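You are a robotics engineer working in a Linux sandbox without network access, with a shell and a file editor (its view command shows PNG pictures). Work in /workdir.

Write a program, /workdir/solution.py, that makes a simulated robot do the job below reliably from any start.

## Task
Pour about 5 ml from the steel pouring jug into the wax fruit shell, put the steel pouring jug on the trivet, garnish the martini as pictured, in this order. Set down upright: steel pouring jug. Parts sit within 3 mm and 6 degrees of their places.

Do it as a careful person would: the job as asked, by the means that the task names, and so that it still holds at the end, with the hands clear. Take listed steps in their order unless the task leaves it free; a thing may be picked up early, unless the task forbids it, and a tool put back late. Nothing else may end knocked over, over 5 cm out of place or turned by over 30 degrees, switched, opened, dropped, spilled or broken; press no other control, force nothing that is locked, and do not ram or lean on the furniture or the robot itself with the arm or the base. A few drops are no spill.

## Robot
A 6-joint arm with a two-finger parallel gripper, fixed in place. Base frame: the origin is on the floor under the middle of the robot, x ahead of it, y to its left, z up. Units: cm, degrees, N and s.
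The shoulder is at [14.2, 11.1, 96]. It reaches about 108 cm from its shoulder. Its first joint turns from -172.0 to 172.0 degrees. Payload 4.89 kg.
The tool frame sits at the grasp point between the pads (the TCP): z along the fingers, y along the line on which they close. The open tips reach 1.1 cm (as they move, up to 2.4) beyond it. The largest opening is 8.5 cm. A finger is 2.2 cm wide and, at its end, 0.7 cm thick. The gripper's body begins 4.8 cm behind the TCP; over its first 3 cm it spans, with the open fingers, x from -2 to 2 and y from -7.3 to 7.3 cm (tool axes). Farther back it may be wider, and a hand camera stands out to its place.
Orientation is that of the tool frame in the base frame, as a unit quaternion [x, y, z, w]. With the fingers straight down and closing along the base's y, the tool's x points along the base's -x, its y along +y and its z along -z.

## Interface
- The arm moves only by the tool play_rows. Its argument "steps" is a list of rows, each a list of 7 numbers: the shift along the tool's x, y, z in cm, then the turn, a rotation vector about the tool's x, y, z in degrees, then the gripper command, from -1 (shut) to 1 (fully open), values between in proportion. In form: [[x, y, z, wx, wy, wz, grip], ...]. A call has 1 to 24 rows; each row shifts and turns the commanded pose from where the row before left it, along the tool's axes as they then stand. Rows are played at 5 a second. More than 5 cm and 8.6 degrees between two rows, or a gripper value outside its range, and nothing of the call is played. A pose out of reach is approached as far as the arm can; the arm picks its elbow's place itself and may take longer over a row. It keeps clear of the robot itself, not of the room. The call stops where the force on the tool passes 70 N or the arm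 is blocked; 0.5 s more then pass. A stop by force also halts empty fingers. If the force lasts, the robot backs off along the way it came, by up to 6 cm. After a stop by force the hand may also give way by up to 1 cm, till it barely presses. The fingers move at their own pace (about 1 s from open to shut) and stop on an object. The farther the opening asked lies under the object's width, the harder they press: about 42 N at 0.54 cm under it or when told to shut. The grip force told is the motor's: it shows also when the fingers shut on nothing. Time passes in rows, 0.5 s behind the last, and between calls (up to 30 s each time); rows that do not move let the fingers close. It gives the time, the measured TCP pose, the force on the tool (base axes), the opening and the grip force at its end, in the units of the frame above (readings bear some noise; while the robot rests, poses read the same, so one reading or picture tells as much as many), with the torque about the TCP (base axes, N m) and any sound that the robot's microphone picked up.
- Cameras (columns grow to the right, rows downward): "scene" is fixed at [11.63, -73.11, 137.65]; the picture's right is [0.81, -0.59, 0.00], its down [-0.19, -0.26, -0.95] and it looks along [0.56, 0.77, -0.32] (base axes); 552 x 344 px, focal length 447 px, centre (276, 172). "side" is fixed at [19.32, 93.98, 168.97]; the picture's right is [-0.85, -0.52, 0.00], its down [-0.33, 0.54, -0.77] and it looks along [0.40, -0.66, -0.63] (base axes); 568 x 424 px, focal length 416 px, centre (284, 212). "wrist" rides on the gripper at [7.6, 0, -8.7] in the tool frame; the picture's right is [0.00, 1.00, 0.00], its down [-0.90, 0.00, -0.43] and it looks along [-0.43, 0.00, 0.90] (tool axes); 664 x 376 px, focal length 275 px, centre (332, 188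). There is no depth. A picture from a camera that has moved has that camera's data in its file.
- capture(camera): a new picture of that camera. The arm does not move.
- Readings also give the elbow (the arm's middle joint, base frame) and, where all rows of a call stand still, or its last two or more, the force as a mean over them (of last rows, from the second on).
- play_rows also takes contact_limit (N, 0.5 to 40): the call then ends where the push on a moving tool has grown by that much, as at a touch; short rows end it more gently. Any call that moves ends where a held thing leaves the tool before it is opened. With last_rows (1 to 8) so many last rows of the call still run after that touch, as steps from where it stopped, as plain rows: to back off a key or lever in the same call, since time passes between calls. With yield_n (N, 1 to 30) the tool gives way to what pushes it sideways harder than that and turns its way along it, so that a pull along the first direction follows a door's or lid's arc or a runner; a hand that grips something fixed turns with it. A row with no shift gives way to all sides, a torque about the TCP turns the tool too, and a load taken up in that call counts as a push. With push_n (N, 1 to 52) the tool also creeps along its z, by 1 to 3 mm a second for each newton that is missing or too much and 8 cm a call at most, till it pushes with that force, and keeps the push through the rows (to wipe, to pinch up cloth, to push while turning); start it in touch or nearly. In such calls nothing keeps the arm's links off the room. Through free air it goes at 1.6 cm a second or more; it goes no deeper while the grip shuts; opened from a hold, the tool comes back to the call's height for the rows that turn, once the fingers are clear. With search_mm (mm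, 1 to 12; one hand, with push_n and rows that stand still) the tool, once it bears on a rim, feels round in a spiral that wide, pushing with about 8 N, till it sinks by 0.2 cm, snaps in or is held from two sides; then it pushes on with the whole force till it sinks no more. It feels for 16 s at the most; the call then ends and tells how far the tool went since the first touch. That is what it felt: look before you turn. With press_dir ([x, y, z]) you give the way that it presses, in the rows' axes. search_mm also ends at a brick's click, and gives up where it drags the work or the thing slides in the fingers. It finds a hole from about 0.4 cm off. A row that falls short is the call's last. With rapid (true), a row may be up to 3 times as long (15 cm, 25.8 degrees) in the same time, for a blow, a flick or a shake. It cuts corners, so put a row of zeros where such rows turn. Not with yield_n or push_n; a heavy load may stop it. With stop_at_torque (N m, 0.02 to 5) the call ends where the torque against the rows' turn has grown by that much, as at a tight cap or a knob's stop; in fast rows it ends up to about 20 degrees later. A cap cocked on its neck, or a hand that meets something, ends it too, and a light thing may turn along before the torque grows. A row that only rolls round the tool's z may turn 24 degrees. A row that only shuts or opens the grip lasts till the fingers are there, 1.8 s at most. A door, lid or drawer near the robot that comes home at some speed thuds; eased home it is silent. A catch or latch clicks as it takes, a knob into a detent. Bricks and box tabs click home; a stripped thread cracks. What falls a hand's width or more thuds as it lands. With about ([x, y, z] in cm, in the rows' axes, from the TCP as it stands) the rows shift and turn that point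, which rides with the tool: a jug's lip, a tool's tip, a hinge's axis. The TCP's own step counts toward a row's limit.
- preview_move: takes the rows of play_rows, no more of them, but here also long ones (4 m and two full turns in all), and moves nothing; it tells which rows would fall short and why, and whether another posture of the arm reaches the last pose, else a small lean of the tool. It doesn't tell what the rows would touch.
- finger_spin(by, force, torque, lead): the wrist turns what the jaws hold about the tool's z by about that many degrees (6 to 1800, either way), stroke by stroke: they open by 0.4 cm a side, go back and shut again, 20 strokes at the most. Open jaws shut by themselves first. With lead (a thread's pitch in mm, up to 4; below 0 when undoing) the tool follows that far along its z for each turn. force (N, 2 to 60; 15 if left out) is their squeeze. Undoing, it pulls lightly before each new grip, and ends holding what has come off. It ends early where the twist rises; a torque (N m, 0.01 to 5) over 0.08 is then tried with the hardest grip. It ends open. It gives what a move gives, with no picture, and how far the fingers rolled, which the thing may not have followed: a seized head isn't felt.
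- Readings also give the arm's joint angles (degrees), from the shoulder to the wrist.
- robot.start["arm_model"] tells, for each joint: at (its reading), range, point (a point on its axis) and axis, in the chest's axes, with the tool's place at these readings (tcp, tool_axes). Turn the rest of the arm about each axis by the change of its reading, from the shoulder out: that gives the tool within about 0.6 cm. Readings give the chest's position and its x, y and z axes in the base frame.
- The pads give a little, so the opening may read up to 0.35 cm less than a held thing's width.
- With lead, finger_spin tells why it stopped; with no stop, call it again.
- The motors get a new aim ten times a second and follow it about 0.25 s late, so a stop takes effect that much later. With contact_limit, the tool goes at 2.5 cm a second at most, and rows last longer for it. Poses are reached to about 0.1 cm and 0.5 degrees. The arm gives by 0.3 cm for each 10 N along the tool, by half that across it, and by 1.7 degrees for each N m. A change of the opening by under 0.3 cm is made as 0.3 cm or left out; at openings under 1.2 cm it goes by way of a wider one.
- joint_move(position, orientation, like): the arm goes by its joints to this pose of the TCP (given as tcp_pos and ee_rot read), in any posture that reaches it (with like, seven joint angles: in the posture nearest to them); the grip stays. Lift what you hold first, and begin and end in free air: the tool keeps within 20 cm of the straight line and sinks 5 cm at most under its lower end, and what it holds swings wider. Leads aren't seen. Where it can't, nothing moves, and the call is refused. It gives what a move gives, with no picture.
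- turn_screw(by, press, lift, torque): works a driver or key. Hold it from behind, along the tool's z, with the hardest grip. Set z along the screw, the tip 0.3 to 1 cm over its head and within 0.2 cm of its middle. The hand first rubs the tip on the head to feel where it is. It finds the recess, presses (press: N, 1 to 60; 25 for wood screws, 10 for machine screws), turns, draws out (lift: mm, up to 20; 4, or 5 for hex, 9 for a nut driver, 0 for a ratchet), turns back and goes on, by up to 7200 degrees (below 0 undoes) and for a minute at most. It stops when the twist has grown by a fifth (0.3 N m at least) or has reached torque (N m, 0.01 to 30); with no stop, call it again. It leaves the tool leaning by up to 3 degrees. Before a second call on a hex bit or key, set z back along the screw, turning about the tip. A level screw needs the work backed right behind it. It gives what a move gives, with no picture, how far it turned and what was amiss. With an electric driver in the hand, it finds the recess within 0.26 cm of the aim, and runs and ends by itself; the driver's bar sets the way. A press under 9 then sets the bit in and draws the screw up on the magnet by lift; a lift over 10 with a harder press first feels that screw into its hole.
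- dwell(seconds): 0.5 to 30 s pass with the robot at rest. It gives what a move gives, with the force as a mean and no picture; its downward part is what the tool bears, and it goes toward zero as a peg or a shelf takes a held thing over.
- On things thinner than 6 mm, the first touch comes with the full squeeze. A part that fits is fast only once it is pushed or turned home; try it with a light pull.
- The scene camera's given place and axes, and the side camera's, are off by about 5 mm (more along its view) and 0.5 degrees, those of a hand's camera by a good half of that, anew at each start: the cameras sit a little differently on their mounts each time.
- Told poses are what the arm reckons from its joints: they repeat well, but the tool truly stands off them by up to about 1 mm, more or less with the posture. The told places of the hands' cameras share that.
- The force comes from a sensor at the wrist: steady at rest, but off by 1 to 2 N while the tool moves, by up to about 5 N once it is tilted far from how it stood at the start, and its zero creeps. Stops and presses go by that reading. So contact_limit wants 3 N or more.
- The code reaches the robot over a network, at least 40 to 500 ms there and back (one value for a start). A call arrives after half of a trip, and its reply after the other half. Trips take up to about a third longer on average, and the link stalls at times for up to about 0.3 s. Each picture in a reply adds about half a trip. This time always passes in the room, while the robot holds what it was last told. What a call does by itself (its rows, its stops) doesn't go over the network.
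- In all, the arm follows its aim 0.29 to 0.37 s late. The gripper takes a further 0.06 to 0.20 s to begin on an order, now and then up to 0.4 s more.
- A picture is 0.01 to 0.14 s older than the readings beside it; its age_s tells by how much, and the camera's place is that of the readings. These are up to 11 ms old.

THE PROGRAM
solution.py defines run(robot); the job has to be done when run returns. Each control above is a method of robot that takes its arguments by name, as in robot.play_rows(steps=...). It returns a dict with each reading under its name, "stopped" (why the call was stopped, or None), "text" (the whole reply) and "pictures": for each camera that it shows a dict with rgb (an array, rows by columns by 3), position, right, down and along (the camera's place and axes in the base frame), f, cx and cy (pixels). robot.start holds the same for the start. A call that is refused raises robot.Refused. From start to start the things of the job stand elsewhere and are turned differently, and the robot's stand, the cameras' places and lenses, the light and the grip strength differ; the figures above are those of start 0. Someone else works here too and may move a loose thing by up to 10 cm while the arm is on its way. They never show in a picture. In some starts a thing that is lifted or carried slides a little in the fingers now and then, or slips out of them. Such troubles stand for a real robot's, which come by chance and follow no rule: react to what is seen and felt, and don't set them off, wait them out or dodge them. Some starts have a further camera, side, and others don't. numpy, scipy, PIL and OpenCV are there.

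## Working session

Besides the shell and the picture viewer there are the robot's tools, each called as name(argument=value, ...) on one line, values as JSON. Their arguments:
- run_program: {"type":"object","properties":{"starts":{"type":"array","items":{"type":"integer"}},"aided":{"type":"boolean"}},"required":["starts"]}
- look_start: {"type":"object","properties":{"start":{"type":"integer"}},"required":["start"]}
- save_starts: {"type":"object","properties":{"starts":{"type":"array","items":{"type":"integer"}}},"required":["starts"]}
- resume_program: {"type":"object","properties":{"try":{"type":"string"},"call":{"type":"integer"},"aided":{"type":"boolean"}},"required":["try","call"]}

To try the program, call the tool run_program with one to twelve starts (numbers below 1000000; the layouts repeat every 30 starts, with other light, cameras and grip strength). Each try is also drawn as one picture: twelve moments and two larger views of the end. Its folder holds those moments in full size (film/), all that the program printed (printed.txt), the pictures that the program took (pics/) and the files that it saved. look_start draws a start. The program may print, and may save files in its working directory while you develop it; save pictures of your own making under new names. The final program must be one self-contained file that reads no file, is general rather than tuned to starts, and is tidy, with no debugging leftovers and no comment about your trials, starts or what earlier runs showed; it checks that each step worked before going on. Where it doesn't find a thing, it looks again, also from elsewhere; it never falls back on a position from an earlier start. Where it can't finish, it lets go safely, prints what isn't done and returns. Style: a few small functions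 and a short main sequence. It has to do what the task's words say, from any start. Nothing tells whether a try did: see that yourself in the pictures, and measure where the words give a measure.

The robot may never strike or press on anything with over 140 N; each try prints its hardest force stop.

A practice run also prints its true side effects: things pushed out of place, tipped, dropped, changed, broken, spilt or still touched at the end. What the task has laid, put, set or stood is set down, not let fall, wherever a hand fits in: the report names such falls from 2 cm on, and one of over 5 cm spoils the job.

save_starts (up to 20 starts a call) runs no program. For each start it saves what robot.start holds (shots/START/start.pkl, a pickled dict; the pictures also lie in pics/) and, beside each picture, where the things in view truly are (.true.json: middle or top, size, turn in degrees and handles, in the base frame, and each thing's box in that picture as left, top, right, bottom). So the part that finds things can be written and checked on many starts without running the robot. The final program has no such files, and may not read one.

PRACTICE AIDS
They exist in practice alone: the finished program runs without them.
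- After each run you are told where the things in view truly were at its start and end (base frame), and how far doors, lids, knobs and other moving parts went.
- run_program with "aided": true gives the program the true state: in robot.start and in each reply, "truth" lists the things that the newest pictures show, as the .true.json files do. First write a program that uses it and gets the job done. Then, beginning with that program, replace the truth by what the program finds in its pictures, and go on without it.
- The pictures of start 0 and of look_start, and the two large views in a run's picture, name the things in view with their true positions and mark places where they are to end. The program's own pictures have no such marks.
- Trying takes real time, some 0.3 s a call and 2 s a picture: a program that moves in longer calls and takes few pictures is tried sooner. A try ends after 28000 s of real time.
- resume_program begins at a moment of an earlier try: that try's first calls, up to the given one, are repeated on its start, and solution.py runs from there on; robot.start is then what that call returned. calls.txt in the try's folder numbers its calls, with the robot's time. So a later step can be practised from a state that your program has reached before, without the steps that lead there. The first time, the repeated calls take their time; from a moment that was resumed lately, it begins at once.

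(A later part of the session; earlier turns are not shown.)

View /workdir/dev/m.png

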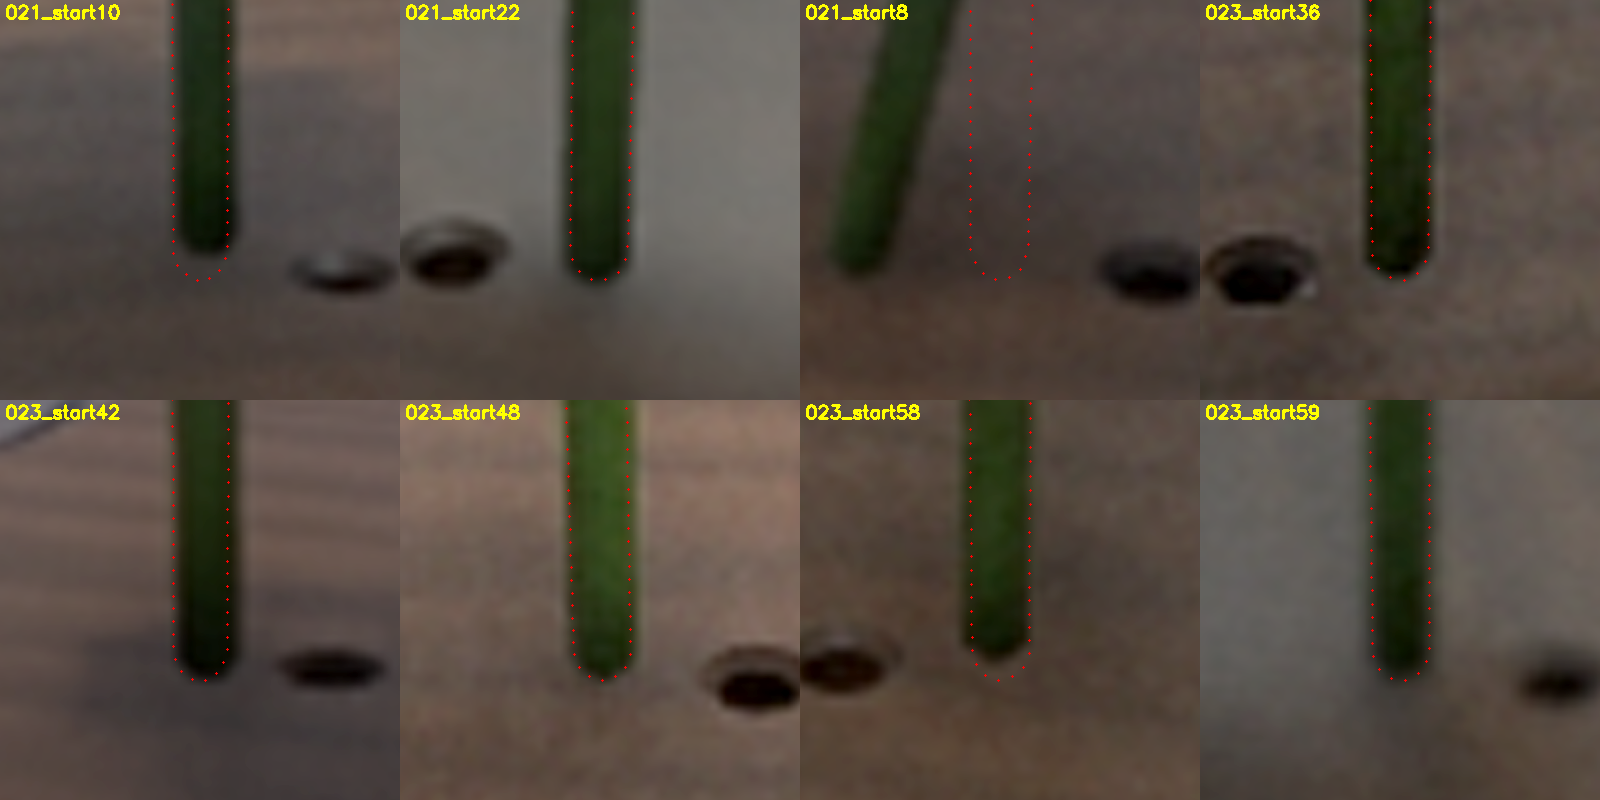

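```bash
cd /workdir; wc -l src/*; cat src/10_geom.py src/20_arm.py
```

```text
  102 src/10_geom.py
  110 src/20_arm.py
  186 src/25_vision.py
  214 src/30_things.py
  141 src/40_hand.py
  170 src/50_find.py
  287 src/60_place.py
  110 src/70_pour.py
   30 src/80_main.py
 1350 total
import contextlib
import copy
import functools
import itertools
from dataclasses import dataclass, replace

import cv2
import numpy as np
from scipy import ndimage, optimize
from scipy.spatial.transform import Rotation

# ---------------------------------------------------------------- geometry (cm, degrees, 4 x 4 poses)

X, Y, Z = np.eye(3)


def unit(v):
    v = np.asarray(v, float)
    return v / np.maximum(np.linalg.norm(v, axis=-1, keepdims=True), 1e-9)


def pose(p=(0, 0, 0), R=np.eye(3)):
    T = np.eye(4)
    T[:3, :3], T[:3, 3] = R, p
    return T


def shift(x=0., y=0., z=0.):
    return pose((x, y, z))


def turn(axis, degrees=1.):
    return pose(R=cv2.Rodrigues(np.radians(np.asarray(axis, float) * degrees))[0])


def nudge(step):
    """The pose of a shift followed by a rotation vector."""
    return pose(step[:3]) @ turn(step[3:6])


def step_of(T):
    return np.r_[T[:3, 3], Rotation.from_matrix(T[:3, :3]).as_rotvec(degrees=True)]


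def inv(T):
    return pose(-T[:3, :3].T @ T[:3, 3], T[:3, :3].T)


def apply(T, points):
    return np.asarray(points, float) @ T[:3, :3].T + T[:3, 3]


def wrap(angle, period=360.):
    return (angle + period / 2) % period - period / 2


def bearing(v):
    return np.degrees(np.arctan2(v[1], v[0]))


def tilt_of(T):
    return np.degrees(np.arccos(np.clip(T[2, 2], -1, 1)))


def ring(radius, z=0., centre=(0, 0), n=48):
    a = np.linspace(0, 2 * np.pi, n, endpoint=False)
    return np.c_[centre[0] + radius * np.cos(a), centre[1] + radius * np.sin(a), np.full(n, z)]


def lathe(*profile, n=32):
    """Rings of the given (radius, z)."""
    return np.vstack([ring(radius, z, n=n) for radius, z in profile])


def block(xs, ys, zs):
    return np.array(list(itertools.product(xs, ys, zs)), float)


def balls(a, b, radius, end_radius=None):
    """A row of spheres (x, y, z, r) from a to b."""
    n = int(np.linalg.norm(np.subtract(b, a)) / max(radius, .5)) + 2
    return np.linspace([*a, radius], [*b, end_radius or radius], n)


def carried(T, spheres):
    return np.c_[apply(T, spheres[:, :3]), spheres[:, 3]]


def line(A, B, pace=1., extra_turn=0., eased=False):
    """Poses from A to B, one for each row; the turn about the vertical may go the other way round."""
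    q = Rotation.from_matrix((B @ inv(A))[:3, :3]).as_quat()
    spin = wrap(2 * np.degrees(np.arctan2(q[2], q[3]))) + extra_turn
    rest = step_of(inv(turn(Z, spin) @ A) @ B)[3:]
    rows = max(np.linalg.norm((B - A)[:3, 3]) / 4.5, np.hypot(spin, np.linalg.norm(rest)) / 7.6) / pace
    shares = np.linspace(0, 1, int(rows * (1.6 if eased else 1)) + 2)[1:]
    return [pose(A[:3, 3] + s * (B - A)[:3, 3], (turn(Z, spin * s) @ A @ turn(rest, s))[:3, :3])
            for s in (np.sin(shares * np.pi / 2) ** 2 if eased else shares)]


def apart(A, B):
    """The distance and the angle between two poses."""
    return np.linalg.norm(step_of(inv(A) @ B).reshape(2, 3), axis=1)


# ---------------------------------------------------------------- the arm's build

SHOULDER, UPPER_ARM, FOREARM, WRIST_SIDE, WRIST_STEP, HAND = np.array([6., 0, 96]), 42.5, 39.2, 13.4, 10., 24.2
JOINT_RANGE = np.array([[-160, -80, 16, -58, 16, -168], [160, 100, 152, 250, 164, 168]])
FULL_OPEN, TABLE = 8.5, 90.
FINGERS_DOWN = turn(Y, 180)


def joints(T):
    """The joint angles for a tool pose, elbow up; None if it is out of reach."""
    w = T[:3, 3] - HAND * T[:3, 2] - SHOULDER
    if np.hypot(w[0], w[1]) < 22:
        return None
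    base = np.arctan2(w[1], w[0]) - np.arcsin(WRIST_SIDE / np.hypot(w[0], w[1]))
    c, s = np.cos(base), np.sin(base)
    x, z, w = np.array([T[:3, 0], T[:3, 2], w]) @ [[c, -s, 0], [s, c, 0], [0, 0, 1]]
    pitch = np.arctan2(-z[0], -z[2])
    u = np.array([np.cos(pitch), 0, -np.sin(pitch)])
    j = w - WRIST_STEP * u
    c = (j[0] ** 2 + j[2] ** 2 - UPPER_ARM ** 2 - FOREARM ** 2) / (2 * UPPER_ARM * FOREARM)
    if abs(c) > 1:
        return None
    elbow = np.arccos(c)
    lift = np.arctan2(j[0], j[2]) - np.arctan2(FOREARM * np.sin(elbow), UPPER_ARM + FOREARM * c)
    roll = np.arctan2(np.linalg.det([x, u, z]), -x @ u)
    q = np.degrees([base, lift, elbow, lift + elbow - pitch, np.arccos(np.clip(z[1], -1, 1)), roll])
    return q if ((q > JOINT_RANGE[0]) & (q < JOINT_RANGE[1])).all() else None


def effort(A, B):
    """How far the joints turn between two tool poses, in whole turns."""
    a, b = joints(A), joints(B)
    return 1. if a is None or b is None else abs(a - b).max() / 360


def links(q):
    """The poses of the elbow and of the first wrist joint."""
    elbow = pose(SHOULDER) @ turn(Z, q[0]) @ turn(Y, q[1]) @ shift(z=UPPER_ARM) @ turn(Y, q[2])
    return elbow, elbow @ shift(z=FOREARM) @ turn(Y, -q[3])


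def tip_reach(opening):
    """How far the finger tips lie beyond the TCP."""
    return np.sqrt(5.7 ** 2 - (opening / 2 - .6) ** 2) - 3.3


FOREARM_BALLS = balls((0, .7, 0), (0, .7, FOREARM), 6.5, 5.5)
WRIST_BALLS = np.vstack([balls((0, -1, 0), (0, WRIST_SIDE, 0), 5.5), balls((-3, WRIST_SIDE, 0), (WRIST_STEP, WRIST_SIDE, 0), 5.3)])
BODY_BALLS = np.vstack([balls((0, 0, -12), (0, 0, -27), 4.4), balls((0, -2, -6.8), (0, 2, -6.8), 2.4),
                        balls((-4.4, 0, -9.9), (-4.4, 0, -11), 2.2), balls((4, 0, -12), (7, 0, -10.5), 1.2),
                        balls((8.2, -.6, -10.1), (8.2, .6, -10.1), 2.3)])


@functools.cache
def hand_balls(opening):
    tip, y = tip_reach(opening), opening / 2
    finger = np.vstack([balls((x, y + .38, tip - .38), (x, y + .55, tip - 3.6), .4, .58) for x in (-.7, .7)] +
                       [balls((x, y + 1.3, tip - 4.6), (x, y * .55 + 3.4, tip - 6.2), 1.3) for x in (-.8, .8)] +
                       [balls((0, y * .55 + 3.6, tip - 6.4), (0, y * .2 + 4.8, -8.6), 1.9)] +
                       [balls((x, y + .8, tip - 4.8), (x, 1.3, -7.5), 1.) for x in (-1, 1)])
    return np.vstack([BODY_BALLS, finger, finger * [1, -1, 1, 1]])


def slab(half_x, half_y, bottom, top, centre=(0, 0)):
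    return [*centre, half_x, half_y, .01, .01, bottom, top]


def cone(bottom_radius, top_radius, bottom, top, centre=(0, 0)):
    return [*centre, 0, 0, bottom_radius, top_radius, bottom, top]


def skin(solids):
    """Points on slabs and cones, as spheres of no size."""
    rings = [(ring(r0 + s * (r1 - r0), z0 + s * (z1 - z0), n=16 if r1 > 1 else 5), a, b, x, y)
             for x, y, a, b, r0, r1, z0, z1 in solids for s in np.linspace(0, 1, int((z1 - z0) / 2.5) + 2)]
    points = np.vstack([p + np.sign(p) * [a, b, 0] + [x, y, 0] for p, a, b, x, y in rings])
    return np.c_[points, np.zeros(len(points))]


class Space:
    """The table and the solids on it, given as (pose, solids) pairs."""

    def __init__(self, placed, table=TABLE):
        self.table = table
        frames = np.array([inv(T @ shift(*solid[:2])) for T, solids in placed for solid in solids]).reshape(-1, 4, 4)
        self.turns, self.shifts = frames[:, :3, :3], frames[:, :3, 3:]
        self.sizes = np.reshape([solid[2:] for _, solids in placed for solid in solids], (-1, 6)).T[:, :, None]

    def gap(self, spheres):
        x, y, z = (self.turns @ spheres[:, :3].T + self.shifts).transpose(1, 0, 2)
        a, b, r0, r1, z0, z1 = self.sizes
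        level, flare = z.clip(z0, z1), (r1 - r0) / (z1 - z0)
        side = (np.hypot((abs(x) - a).clip(0), (abs(y) - b).clip(0)) - r0 - flare * (level - z0)) / np.hypot(1, flare)
        distance = np.hypot(side.clip(0), z - level).min(0, initial=99)
        return (np.minimum(distance, spheres[:, 2] - self.table) - spheres[:, 3]).min()

    def room(self, T, opening, load=np.zeros((0, 4))):
        """How clear of the solids the arm and its load are at a tool pose; -9 if the robot can't take it."""
        q = joints(T)
        if q is None:
            return -9.
        elbow, wrist = links(q)
        hand = carried(T, np.vstack([hand_balls(round(opening, 1)), load]))
        x, y, z = apply(inv(elbow), hand[:, :3]).T
        from_forearm = (np.sqrt(x ** 2 + y ** 2 + (z - z.clip(0, FOREARM)) ** 2) - hand[:, 3]).min()
        if from_forearm < 5.5 or apply(elbow, WRIST_SIDE * Y)[0] < -12:
            return -9.
        return self.gap(np.vstack([carried(elbow, FOREARM_BALLS), carried(wrist, WRIST_BALLS), hand]))
```

```bash
cd /workdir; cat src/25_vision.py src/30_things.py
```

```text
# ---------------------------------------------------------------- pictures and outline fitting

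MOUNT = pose((7.62, 0, -8.64), np.array([[0, 1, 0], [-.9028, 0, -.4301], [-.4301, 0, .9028]]).T)
SHADES = dict(  # weights of the logarithms of red, green and blue
    dark=(-.33, -.33, -.33), light=(.33, .33, .33), pale=(-.6, .1, .9), grey=(-1.1, 0, 1.3), steel=(-1, -.2, .7), black=(-.6, -.3, .3),
    pink=(1.6, -3.4, 1.8), mint=(-1.2, 1.9, -.6), green=(-.9, 1.3, -.4), yellow=(.5, .5, -1), red=(.9, -.9, 0), brown=(.1, -.9, .3),
    violet=(.3, -1.5, 1.2), straw=(-2.4, 3.3, -.7))


def sample(image, uv):
    """Interpolated picture values at pixel places of any shape."""
    flat = uv.reshape(-1, 2).astype(np.float32)
    padded = np.vstack([flat, np.zeros((512 - len(flat) % 512, 2), np.float32)]).reshape(-1, 512, 2)
    values = cv2.remap(image, padded, None, cv2.INTER_LINEAR, borderMode=cv2.BORDER_REPLICATE)
    return values.reshape(-1, *image.shape[2:])[:len(flat)].reshape(uv.shape[:-1] + image.shape[2:])


def told_tool(picture):
    """The tool pose that goes with a wrist picture."""
    axes = np.array([picture["right"], picture["down"], picture["along"]]).T
    return pose(picture["position"], Rotation.from_matrix(axes).as_matrix()) @ inv(MOUNT)


def finger_pieces(opening):
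    """Convex pieces that cover the fingers in a wrist picture."""
    tip, y = tip_reach(opening), opening / 2
    pad = block((-1.12, 1.12), (y, y + .75), (tip - 3.8, tip))
    back = np.vstack([block((-.8, .8), (y + .7, y + 1.3), (tip - 4, tip - .6)), block((-1, 1), (y, y + 2.4), (tip - 5, tip - 3.8))])
    link = np.vstack([block((-2, 2), (y + .2, y + 2.9), (tip - 5.5, tip - 3.7)), block((-2, 2), (y * .4, y * .5 + 5.2), (-7.4, -6))])
    body = block((-2, 2), (-4, 4), (-7.4, -4.8))
    return [piece * [1, side, 1] for piece in (pad, back, link) for side in (1, -1)] + [body]


class View:
    """A wrist picture, the pose of the tool that took it and the mask of what the hand leaves free."""

    def __init__(self, picture, tool, opening, mount):
        self.tool, self.f, self.centre = tool, picture["f"], np.array([picture["cx"], picture["cy"]]) - .5
        self.log, self.shades, self.floor = np.log(picture["rgb"].astype(np.float32) + 12), {}, 0.
        self.remount(mount)
        self.free = np.pad(np.ones(np.subtract(self.log.shape[:2], 6), np.float32), 3)
        self.free = self.behind(tool, finger_pieces(opening)).free

    def remount(self, mount):
        self.mount, self.camera = mount, self.tool @ mount

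    def behind(self, T, pieces):
        """The same view without what some convex pieces hide."""
        view, cover = copy.copy(self), np.zeros_like(self.free)
        for piece in pieces:
            cv2.fillConvexPoly(cover, cv2.convexHull(self.project(apply(T, piece)).round().astype(np.int32)), 1)
        view.free = self.free * (1 - cv2.dilate(cover, np.ones((5, 5))))
        return view

    def project(self, points, camera=None):
        q = apply(inv(self.camera if camera is None else camera), points)
        return q[..., :2] / np.maximum(q[..., 2:], .5) * self.f + self.centre

    def shade(self, name, blur=.7):
        key = name.strip("±_"), blur
        if key not in self.shades:
            self.shades[key] = cv2.GaussianBlur(self.log @ np.float32(SHADES[key[0]]), None, blur)
        return self.shades[key]


def moved(T, looks):
    return [(shade, [apply(T, piece) for piece in pieces]) for shade, pieces in looks]


def outline(view, T, pieces, spacing, covers):
    """Points (in the thing's frame), outward picture normals and pixels along the outline of a union of convex pieces."""
    hulls, points, normals, owners = [], [], [], []
    for k, piece in enumerate([*pieces, *covers]):
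        uv = view.project(apply(T, piece)).astype(np.float32)
        order = cv2.convexHull(uv, returnPoints=False)[:, 0]
        order = np.r_[order, order[0]]
        sides = np.diff(uv[order], axis=0)
        run = np.r_[0, np.cumsum(np.linalg.norm(sides, axis=1))]
        at = np.linspace(0, run[-1], int(np.clip(run[-1] / spacing, 8, 300)), endpoint=False) + 1e-3
        side_normals = unit(sides[:, ::-1] * [1, -1])
        hulls.append((side_normals, np.sum(side_normals * uv[order[:-1]], 1)))
        points.append(np.array([np.interp(at, run, c) for c in piece[order].T]).T)
        normals.append(side_normals[np.searchsorted(run, at).clip(1, len(sides)) - 1])
        owners.append(np.full(len(at), k))
    points, normals, owners = map(np.concatenate, (points, normals, owners))
    uv = view.project(apply(T, points))
    shown = (owners < len(pieces)) & (apply(T, points)[:, 2] > view.floor)
    for k, (side_normals, offsets) in enumerate(hulls):
        shown &= (owners == k) | ((uv @ side_normals.T - offsets).max(1) > .3)
    return points[shown], normals[shown], uv[shown]


def edges(view, T, looks, spacing=2.5, masked=True):
    """For each look (shade, pieces) of a thing that shows: its number, its shade and its outline.

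    A shade with ± may be stronger or weaker than its background; one with _ lies behind the first look."""
    for k, (shade, pieces) in enumerate(looks):
        found = outline(view, T, pieces, spacing, looks[0][1] * ("_" in shade))
        shown = sample(view.free, found[2]) > (.9 if masked else -1)
        if shown.sum() > 2:
            yield k, shade, *(part[shown] for part in found)


def edge_offsets(view, shade, normals, uv, reach):
    """How far along each normal the nearest strong edge lies, and how clear it is (0 to 1)."""
    steps = np.arange(-reach - 1, reach + 1.01, .5)
    places = uv[:, None] + steps[:, None] * normals[:, None]
    profile = ndimage.uniform_filter1d(sample(view.shade(shade), places), 3, axis=0, mode="nearest")
    drop = (profile[:, :-4] - profile[:, 4:]) * (sample(view.free, places[:, 2:-2]) > .9)
    drop, steps = abs(drop) if "±" in shade else drop, steps[2:-2]
    best = (drop * np.exp(-.5 * (steps / reach) ** 2))[:, 1:-1].argmax(1) + 1
    left, peak, right = (drop[np.arange(len(uv)), best + k] for k in (-1, 0, 1))
    fine = .25 * (right - left) / np.maximum(2 * peak - left - right, 1e-6)
    return steps[best] + fine.clip(-.5, .5), np.clip(peak / .12 - .15, 0, 1) * (abs(fine) < .5)


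def motion(project):
    """Pixel motion per unit of each of the six pose steps."""
    return (np.stack([project(D) for D in SMALL_STEPS], -1) - project(np.eye(4))[..., None]) * 1e2


SMALL_STEPS = [nudge(step) for step in np.eye(6) * 1e-2]


def refine(looks, T, views, slack, reaches=(5, 4, 3, 2, 2), mount_slack=None):
    """Fit a thing's pose to the edges in the views; slack is how far it may move along and about its own axes.

    With mount_slack the views' camera may move on the hand, too. Gives the share of the outline on edges and the pose."""
    start, mount, swell = T, views[0].mount, np.eye(len(looks))
    prior = 1 / np.maximum(np.r_[slack, mount_slack or [0] * 6, [.15] * len(looks)], 1e-4) ** 2
    for reach in reaches:
        rows, found = [], []
        for view in views:
            for k, shade, points, normals, uv in edges(view, T, looks):
                by_thing = motion(lambda D: view.project(apply(T @ D, points)))
                by_mount = motion(lambda D: view.project(apply(T, points), view.tool @ D @ view.mount)) if mount_slack else 0 * by_thing
                rows.append(np.c_[np.einsum("nk,nkj->nj", normals, np.dstack([by_thing, by_mount])), swell[[k] * len(uv)]])
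                found.append(edge_offsets(view, shade, normals, uv, reach))
        if not rows:
            return 0., start
        rows, (offsets, clear) = np.vstack(rows), np.hstack(found)
        so_far = np.r_[step_of(inv(start) @ T), step_of(views[0].mount @ inv(mount)), [0] * len(looks)]
        step = np.zeros(len(prior))
        for scale in reach * np.array([.7, .5, .4, .35, .35]):
            weights = clear / (1 + ((offsets - rows @ step) / scale) ** 2) ** 2
            step = np.linalg.solve(rows.T * weights @ rows + np.diag(prior), rows.T @ (weights * offsets) - prior * so_far)
        T = T @ nudge(step[:6])
        for view in views if mount_slack else ():
            view.remount(nudge(step[6:12]) @ view.mount)
    return np.sum(clear * (abs(offsets - rows @ step) < 1.2)) / (len(clear) + 15), T


def scan(looks, T, views, offsets, blur):
    """Score a pose at each world offset by the edges along its outline. Gives the best score and pose."""
    total, count = np.zeros((2, len(offsets)))
    for view in views:
        if sample(view.free, view.project(apply(T, looks[0][1][0]).mean(0) + offsets)).any() or len(views) < 4:
            for _, shade, points, normals, _ in edges(view, T, looks, 3 * blur, masked=False):
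                uv, image = view.project(apply(T, points) + offsets[:, None]), view.shade(shade, blur * .7)
                drop, seen = sample(image, uv - blur * normals) - sample(image, uv + blur * normals), sample(view.free, uv)
                total += (np.tanh((abs(drop) - .03 if "±" in shade else drop) / .15) * seen).sum(1)
                count += seen.sum(1) * .8 + .2 * len(points)
    scores = total / (count + 15)
    return scores.max(), pose(offsets[scores.argmax()]) @ T


def best(scored, count=1):
    return sorted(scored, key=lambda pair: -pair[0])[:count]


def lattice(reach, step, axes=(X, Y)):
    """Offsets within a reach along some axes."""
    steps = np.array(list(itertools.product(np.arange(-(reach // step), reach // step + 1) * step, repeat=len(axes))))
    return steps[np.linalg.norm(steps, axis=1) <= reach] @ np.array(axes)


def mount_by_pads(view):
    """The camera's place on the hand, from where it sees the open pads."""
    face = np.array([[x * side, 4.29, z] for x, z in ((1.12, -2.7), (1.12, .7), (.79, 1.11)) for side in (1, -1)])
    pad = np.vstack([face, face + [0, .11, 0]])
    looks, bare = [("dark", [pad, pad * [1, -1, 1]])], copy.copy(view)
    bare.free = np.float32(np.indices(view.free.shape)[0] < view.project(apply(view.tool, [1.1, 4.3, -2.1]))[1])
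    guess = scan(looks, view.tool, [bare], lattice(1.1, .15, (X, Y, Z)), 2)[1]
    return inv(refine(looks, guess, [bare], [.3, .3, .3, 0, 0, 0])[1]) @ view.tool @ view.mount


# ---------------------------------------------------------------- the things, each in a frame at the middle of its foot

@dataclass(eq=False)
class Thing:
    name: str
    solids: list                # slabs and cones that cover it
    middle: tuple = (0, 0, 0)   # the point to look at
    looks: list = ()            # (shade, convex pieces) pairs
    side_looks: list = ()       # the same when it lies or is seen from the side, where they differ
    held_looks: list = ()       # the same when it is in the hand
    yaws: list = (0,)           # the turns that tell its upright poses apart
    falls: list = ()            # the ways it lies when it has fallen over
    rolls: list = (0,)          # the turns about its y that leave it the same
    slack: tuple = (0, 0, 5)    # how freely it tilts and turns when upright
    play: tuple = ()            # how freely it then shifts and turns between the pads
    sunk: float = 0.            # how much of its foot a slot may hide
    size: float = 2.            # about half its width
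    grips: list = ()            # (cost, tool pose, width)
    margin: float = .08         # how clear of other things the fingers must stay
    seat: "Seat" = None         # where it belongs
    seated: bool = False
    place: np.ndarray = None    # its pose in the room or, once seated, on its base
    home: np.ndarray = None     # its pose in the slot it was first taken from
    sure: bool = False          # whether a close look has borne the pose out

    @property
    def pose(self):
        return self.seat.base.pose @ self.place if self.seated else self.place

    @pose.setter
    def pose(self, T):
        self.place = inv(self.seat.base.pose) @ T if self.seated else T

    def mark_seated(self, seated):
        T, self.seated = self.pose, seated
        self.pose = T

    def centre(self):
        return apply(self.pose, self.middle)

    def pieces(self):
        return [skin([solid])[:, :3] for solid in self.solids]


@dataclass
class Seat:
    base: Thing
    mouth: np.ndarray       # a thing's pose on the base as it begins to enter
    depth: float
    period: int = 15        # the turn after which it sits the same
    askew: float = 0.       # the cost of setting it down at other turns; 0 if it doesn't go in then
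    look: tuple = ()        # the shade and the outline of a close-fitting hole, on the base
    radius: float = 0.      # half the length of a long or wide foot that goes into it
    lean: np.ndarray = None  # how the thing leans as it is let go, if not upright

    def pose(self, yaw=0., height=0.):
        """The thing's pose at a height over its seat."""
        return self.base.pose @ self.mouth @ turn(Z, yaw) @ shift(z=height - self.depth) @ (np.eye(4) if self.lean is None else self.lean)

    def yaws(self):
        misses = {yaw: abs(wrap(yaw, self.period)) for yaw in ALL_ROUND}
        return [(self.askew * (miss > 0) * (1 + miss / 90), yaw) for yaw, miss in misses.items() if self.askew or not miss]


def grips(point, width, azimuths, leans, *depths, ideal=0.):
    """Ways to hold a thing with the finger tips a depth beyond a point, deep ones preferred; a positive lean raises the camera."""
    return [(abs(lean - ideal) / 40 + 3 * (max(depths) - depth),
             pose(point) @ turn(Z, azimuth) @ FINGERS_DOWN @ turn(Y, lean) @ shift(z=depth - tip_reach(width)), width)
            for azimuth in azimuths for lean in leans for depth in depths]


def flat_grips(height, width, azimuth, thickness, leans=(45, 60)):
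    """Ways to pinch up a thing that lies flat, with one corner of the pads at a height up its side."""
    return [(3 + 5 * short + 2 * (lean == 90), shift(z=height) @ turn(Z, azimuth + half_turn) @ shift(side * (short - thickness / 2)) @
             FINGERS_DOWN @ turn(Y, side * lean) @ shift(-.79 * side, 0, -tip_reach(width)), width)
            for half_turn in (0, 180) for side in (1, -1) for lean in leans for short in (-.03, .04, .11, .18, .25)]


def petals(count, foot, reach, top):
    oval = ring(1, n=14)
    along = (1 + oval[:, 0]) / 2
    petal = np.c_[.1 + (reach - .1) * along, .54 * oval[:, 1], foot + (top - foot) * along]
    return [apply(turn(Z, 360 / count * k), petal) for k in range(count)]


def swirl_lobes():
    profile = (1.53, 0), (1.7, .3), (1.66, .85), (1.18, 1.38), (.3, 2), (0, 2), (0, 0)
    lobe = np.array([apply(turn(Z, angle - 13 * z), [radius * share, 0, z])
                     for radius, z in profile for angle, share in ((-22.5, .83), (-8, .96), (0, 1), (8, .96), (22.5, .83))])
    return [apply(turn(Z, 45 * k), lobe) for k in range(8)]


def uneven_ring(radii, z):
    return ring(np.interp(np.linspace(0, len(radii), 48, endpoint=False), range(len(radii)), radii, period=len(radii)), z)


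def rounded_plate(half_x, half_y, radius, z):
    corner = ring(radius, z, n=24)
    return corner + np.sign(corner[:, :2].round(6)) @ [[half_x - radius, 0, 0], [0, half_y - radius, 0]]


ALL_ROUND = range(0, 360, 15)
LIP = np.array([6., 0, 15.5])
BOARD_TOP, GARNISH_TOP, MARTINI_TOP, TRIVET_TOP, WICK_TOP = 1.8, 1.4, 15.9, 1.8, 8.4
JUG_RIM = "steel", [np.vstack([ring(5.2, 15.5, n=96), LIP + [0, .33, 0], LIP - [0, .33, 0]])]
MARTINI_FOOT = [("light", [ring(3.41, .22, n=64)]), ("±light", [lathe((3.7, 0), (3.7, .16), n=64)])]
MARTINI_BOWL = [("yellow", [lathe((.55, 9), (3.9, 13.95))]), ("_grey", [lathe((3.9, 13.95), (4.7, MARTINI_TOP - .1))])]
SIGN_PLATE = "black", [block((-2.5, 2.5), (-.15, .15), (0, 4))]
SIGN_SLOT = "dark", [block((4.88, 10.14), (-4.4, -3.98), [BOARD_TOP - .09])]
STRAW_HOLE = "dark", [ring(.38, MARTINI_TOP - .04, (-1.2, 2.8), 16)]
LIME_SLOT = "dark", [block((-2.88, -2.12), (-2.47, .47), [MARTINI_TOP - .04])]
STRAW_BANDS = [lathe((.285, low), (.285, high), n=12) for low, high in zip([.06, *np.arange(1.3, 8)], [*np.arange(.7, 7), 7.94])]
SHELL_WALL = np.array([2.1, 2.04, 2, 2.1, 2.07, 2.22, 2.23, 2.05, 2.15, 2.16, 2.17, 2.11, 2.15, 2.17, 2.17, 2.13])
SHELL_MOUTH = np.array([1.47, 1.47, 1.42, 1.42, 1.47, 1.42, 1.26, 1.5, 1.43, 1.35, 1.34, 1.35, 1.35, 1.41, 1.41, 1.45])

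jug = Thing(
    "steel pouring jug", [cone(5.2, 5.2, 0, 15.5), cone(.5, 1.4, 12.5, 15.5, (4.6, 0)), slab(2.3, 1.2, 3.2, 14.3, (-7.4, 0))], (0, 0, 15.5),
    [JUG_RIM, ("±steel", [np.array([[x, y, z] for x, z in ((-5.6, 13.8), (-7.4, 14.25), (-8.9, 13)) for y in (-1.2, 1.2)])])],
    held_looks=[JUG_RIM, ("yellow", [ring(4.95, .9)])], yaws=range(0, 360, 6), play=(.15, .05, .1, 1, 1.5, 2), size=6,
    grips=[grip for side in (1, -1) for grip in grips(apply(turn(Z, side * 133), (5.1, 0, 13.8)), .6, [side * 223], [30], 1.9)])
shell = Thing(
    "wax fruit shell", [cone(1.7, 2.2, 0, 2.1)], (0, 0, 2),
    [("grey", [np.vstack([uneven_ring(SHELL_WALL * share, z) for share, z in ((.75, .2), (.91, .8), (1, 1.5), (1, 1.98))])]),
     ("dark", [uneven_ring(SHELL_MOUTH, 2.07)])],
    yaws=range(0, 360, 20), grips=grips((0, 0, 1.5), 4.2, ALL_ROUND, (0, -10, 10), .3))
trivet = Thing("trivet", [cone(9, 9, 0, TRIVET_TOP)], (0, 0, TRIVET_TOP), [("steel", [lathe((8.9, .9), (8.9, TRIVET_TOP))])], slack=(0, 0, 0), size=9)
board = Thing(
    "serving board", [slab(12, 7, 0, BOARD_TOP)], (0, 0, BOARD_TOP),
    [("±brown", [rounded_plate(12, 7, 1.5, BOARD_TOP - .07)]), ("dark", [ring(.24, BOARD_TOP - .09, (.82, -4.03), 16)]), SIGN_SLOT],
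    yaws=range(0, 360, 4), size=10)
martini = Thing(
    "martini candle",
    [cone(3.7, 3.7, 0, .4), cone(.4, .4, 0, 9), cone(.7, 3.8, 8.7, 13.5), cone(3.8, 4.85, 13.5, 16.4), cone(.1, .1, 16, 17.1)], (0, 0, 14),
    [("light", [ring(4.5, MARTINI_TOP)]), LIME_SLOT, STRAW_HOLE, ("±dark", [ring(1.6, MARTINI_TOP - .04, (2.4, 0))]),
     ("_yellow", [lathe((.7, 9), (3.87, 13.8))])],
    MARTINI_BOWL, MARTINI_FOOT, range(0, 360, 10), [turn(Y, 86)], play=(.03, .02, .03, .2, 1, .2), size=5,
    grips=grips((0, 0, 6), .76, ALL_ROUND, (-56, -62, -68, 70, 80, 90), 1.5, ideal=-64))
shot = Thing(
    "shot glass candle", [cone(1.85, 2.15, 0, 5.75), cone(.1, .1, 5.7, WICK_TOP)], (0, 0, 4.5),
    [("pink", [ring(2.06, 5.7)]), ("_pink", [lathe((1.78, .84), (2.04, 5.4))]), ("mint", [lathe((.105, 5.9), (.105, WICK_TOP - .04), n=8)])],
    [("pink", [lathe((1.78, .84), (2.08, 5.7))])],
    falls=[turn(Y, 86)], slack=(.3, .3, 0), size=2.5, grips=grips((0, 0, 4.6), 4.2, ALL_ROUND, (0, -20, 20, -45, 45, -60, 60, 72, 82), 1.1))
swirl = Thing(
    "wax cream swirl", [cone(1.6, 1.6, 0, .9), cone(1.6, .3, .9, 2)], (0, 0, 1), [("pale", swirl_lobes()), ("dark", [ring(.17, 1.92, n=12)])],
    yaws=(0, 15, 30), falls=[turn(Y, 35) @ turn(Z, roll) for roll in (0, 22)], grips=grips((0, 0, .6), 3.3, ALL_ROUND, (0, -10, 10, -20, 20, -35, 35, -50, 50), .35, .1))
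blossom = Thing(
    "wax jasmine blossom", [cone(.17, .17, 0, 2.6), cone(.4, 1.8, 2.6, 3.4), cone(1.8, 1.3, 3.4, 4)], (0, 0, 3),
    [("grey", petals(6, 2.7, 1.86, 3.45) + [lathe((.2, 2.85), (1.08, 3.8), n=12)]), ("_green", [lathe((.1, 0), (.16, .12), (.16, 2.55), n=12)]),
     ("yellow", [lathe((.37, 3.15), (.18, 3.6), n=12)])],
    yaws=range(0, 60, 15), falls=[turn(Y, tilt) @ turn(Z, roll) for tilt in (43, 65) for roll in (0, 30)], slack=(3, 3, 8), sunk=1.1,
    grips=grips((0, 0, 3.45), 3.5, ALL_ROUND, range(-60, 61, 15), .8, .5, ideal=-20))
sign = Thing(
    "name sign", [slab(2.5, .15, 0, 4)], (0, 0, 2.5), [SIGN_PLATE],
    [SIGN_PLATE, ("light", [block((-2.1, 2.1), [.15], (2.93, 3.43))]), ("yellow", [block((-1.85, 1.85), [.15], (1.6, 2.33))])],
    yaws=range(0, 180, 12), falls=[turn(X, 90)], slack=(2, 2, 5), sunk=1., size=2.5, margin=-.03,
    grips=grips((0, 0, 2.8), .3, (0, 180), (0, -15, 15, -30, 30), .7) + flat_grips(3.1, 5., 90, .3, (45, 60, 90)))
lime = Thing(
    "wax lime slice", [slab(1.7, .3, 0, 3.4)], (0, 0, 1.7),
    [("green", [apply(shift(z=1.7) @ turn(X, 90), lathe((1.68, -.2), (1.68, .2), (1.45, -.36), (1.45, .36)))])],
    yaws=range(0, 180, 15), falls=[turn(X, 90)], rolls=ALL_ROUND, slack=(2, 0, 5), sunk=.7, margin=0.,
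    grips=grips((0, 0, 2.3), .6, (0, 180), (0, -15, 15, -30, 30), .6) + flat_grips(2.2, 3.4, 90, .6))
straw = Thing(
    "striped wax straw", [cone(.3, .3, 0, 8)], (0, 0, 4),
    [("red", STRAW_BANDS[1::2]), ("red", STRAW_BANDS[::2])], [("red", STRAW_BANDS), ("red", STRAW_BANDS[::7]), ("violet", [np.vstack(STRAW_BANDS)])],
    falls=[turn(Y, 90)], rolls=(0, 180), slack=(3, 3, 0), sunk=1.2, margin=0.,
    grips=grips((0, 0, 6.2), .6, ALL_ROUND, (0, -20, -45, 15), 1.4, ideal=-15) + flat_grips(5.5, .6, 0, .6))
garnish_board = Thing(
    "garnish board", [slab(12, 12, 0, GARNISH_TOP)], (0, 0, GARNISH_TOP), [("straw", [rounded_plate(12, 12, 1, GARNISH_TOP)])],
    yaws=range(0, 90, 4), size=12)
leaflet = Thing(
    "leaflet", [slab(7 - .22 * z, 21.2, z, z + 3, (7 + .22 * z, 0)) for z in range(0, 27, 3)], (1, 0, 2),
    [("pale", [apply(turn(Y, 24), block([0], (-21, 21), (0, 29.7)))])], yaws=range(-12, 13, 2), size=12)
workshop = Thing(  # the fittings round the work, from the trivet's place
    "workshop", [slab(13, 20, 0, 14, (11, -33)), slab(40, 20, 0, 3, (0, -30)), slab(10, 20, 0, 24, (24, -15)), slab(10, 99, 0, 80, (42, 50)),
                 slab(7.5, 1.8, 0, 1.6, (.4, 32)), slab(11, 9, 0, 3, (1.5, 108)), slab(20, 20, 0, 16, (24, 137)), slab(20, 20, 0, 6, (9, 147))])

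jug.seat = Seat(trivet, shift(z=TRIVET_TOP), 0)
martini.seat = Seat(board, shift(-6, 1, BOARD_TOP), .58, 360, 3, ("dark", [ring(3.8, BOARD_TOP - .15, (-6, 1), 64)]), 3.7)
shot.seat = Seat(board, shift(6, 3, BOARD_TOP), .7, look=("dark", [ring(1.9, BOARD_TOP - .15, (6, 3))]), radius=1.8)
swirl.seat = Seat(shot, shift(z=WICK_TOP), 2.8)
blossom.seat = Seat(board, shift(.82, -4.03, BOARD_TOP), 1.2, 60, .3, ("dark", [ring(.29, BOARD_TOP, (.82, -4.03), 16)]))
sign.seat = Seat(board, shift(7.51, -4.19, BOARD_TOP), 1., 180, look=SIGN_SLOT, radius=2.5)
straw.seat = Seat(martini, shift(-1.2, 2.8, MARTINI_TOP), 1.9, look=STRAW_HOLE)
lime.seat = Seat(martini, shift(-2.5, -1, MARTINI_TOP) @ turn(Z, 90), .7, 180, look=LIME_SLOT)
shell.seat = Seat(martini, shift(2.4, 0, MARTINI_TOP), .3, 360, .2)
GARNISH = [martini, shot, swirl, blossom, sign, straw, lime, shell]
LOOSE = [jug, *GARNISH]
THINGS = LOOSE + [board, trivet, garnish_board, leaflet, workshop]
UNSEEN = [(shift(130, 0, TABLE), [slab(105, 200, 0, 19)])]    # where the tall things may be till they are found


def space(*without):
    """What the arm must keep clear of."""
    return Space(placed(*without) + UNSEEN)


def placed(*without):
    return [(thing.pose, thing.solids) for thing in THINGS if thing.pose is not None and thing not in without]


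def rested(thing, T):
    """A pose of a thing, raised or lowered onto what it would rest on there."""
    if tilt_of(T) > 15:
        lowest = apply(T, np.vstack(thing.pieces()))[:, 2].min()
        return shift(z=np.clip(lowest, TABLE - .2, TABLE + BOARD_TOP) - lowest) @ T
    level, foot = TABLE, np.array([[T[0, 3], T[1, 3], TABLE + .5, 0]])
    for base, top in ((garnish_board, GARNISH_TOP - thing.sunk), (board, BOARD_TOP), (trivet, TRIVET_TOP)) if thing.seat else ():
        if base.pose is not None and Space([(base.pose, base.solids)], 0).gap(foot) == 0:
            level = TABLE + top
    if thing.seat and thing.seat.base.pose is not None and np.linalg.norm((thing.seat.pose() - T)[:2, 3]) < 1.2:
        level = thing.seat.pose()[2, 3]
    return shift(z=level - T[2, 3]) @ T
```

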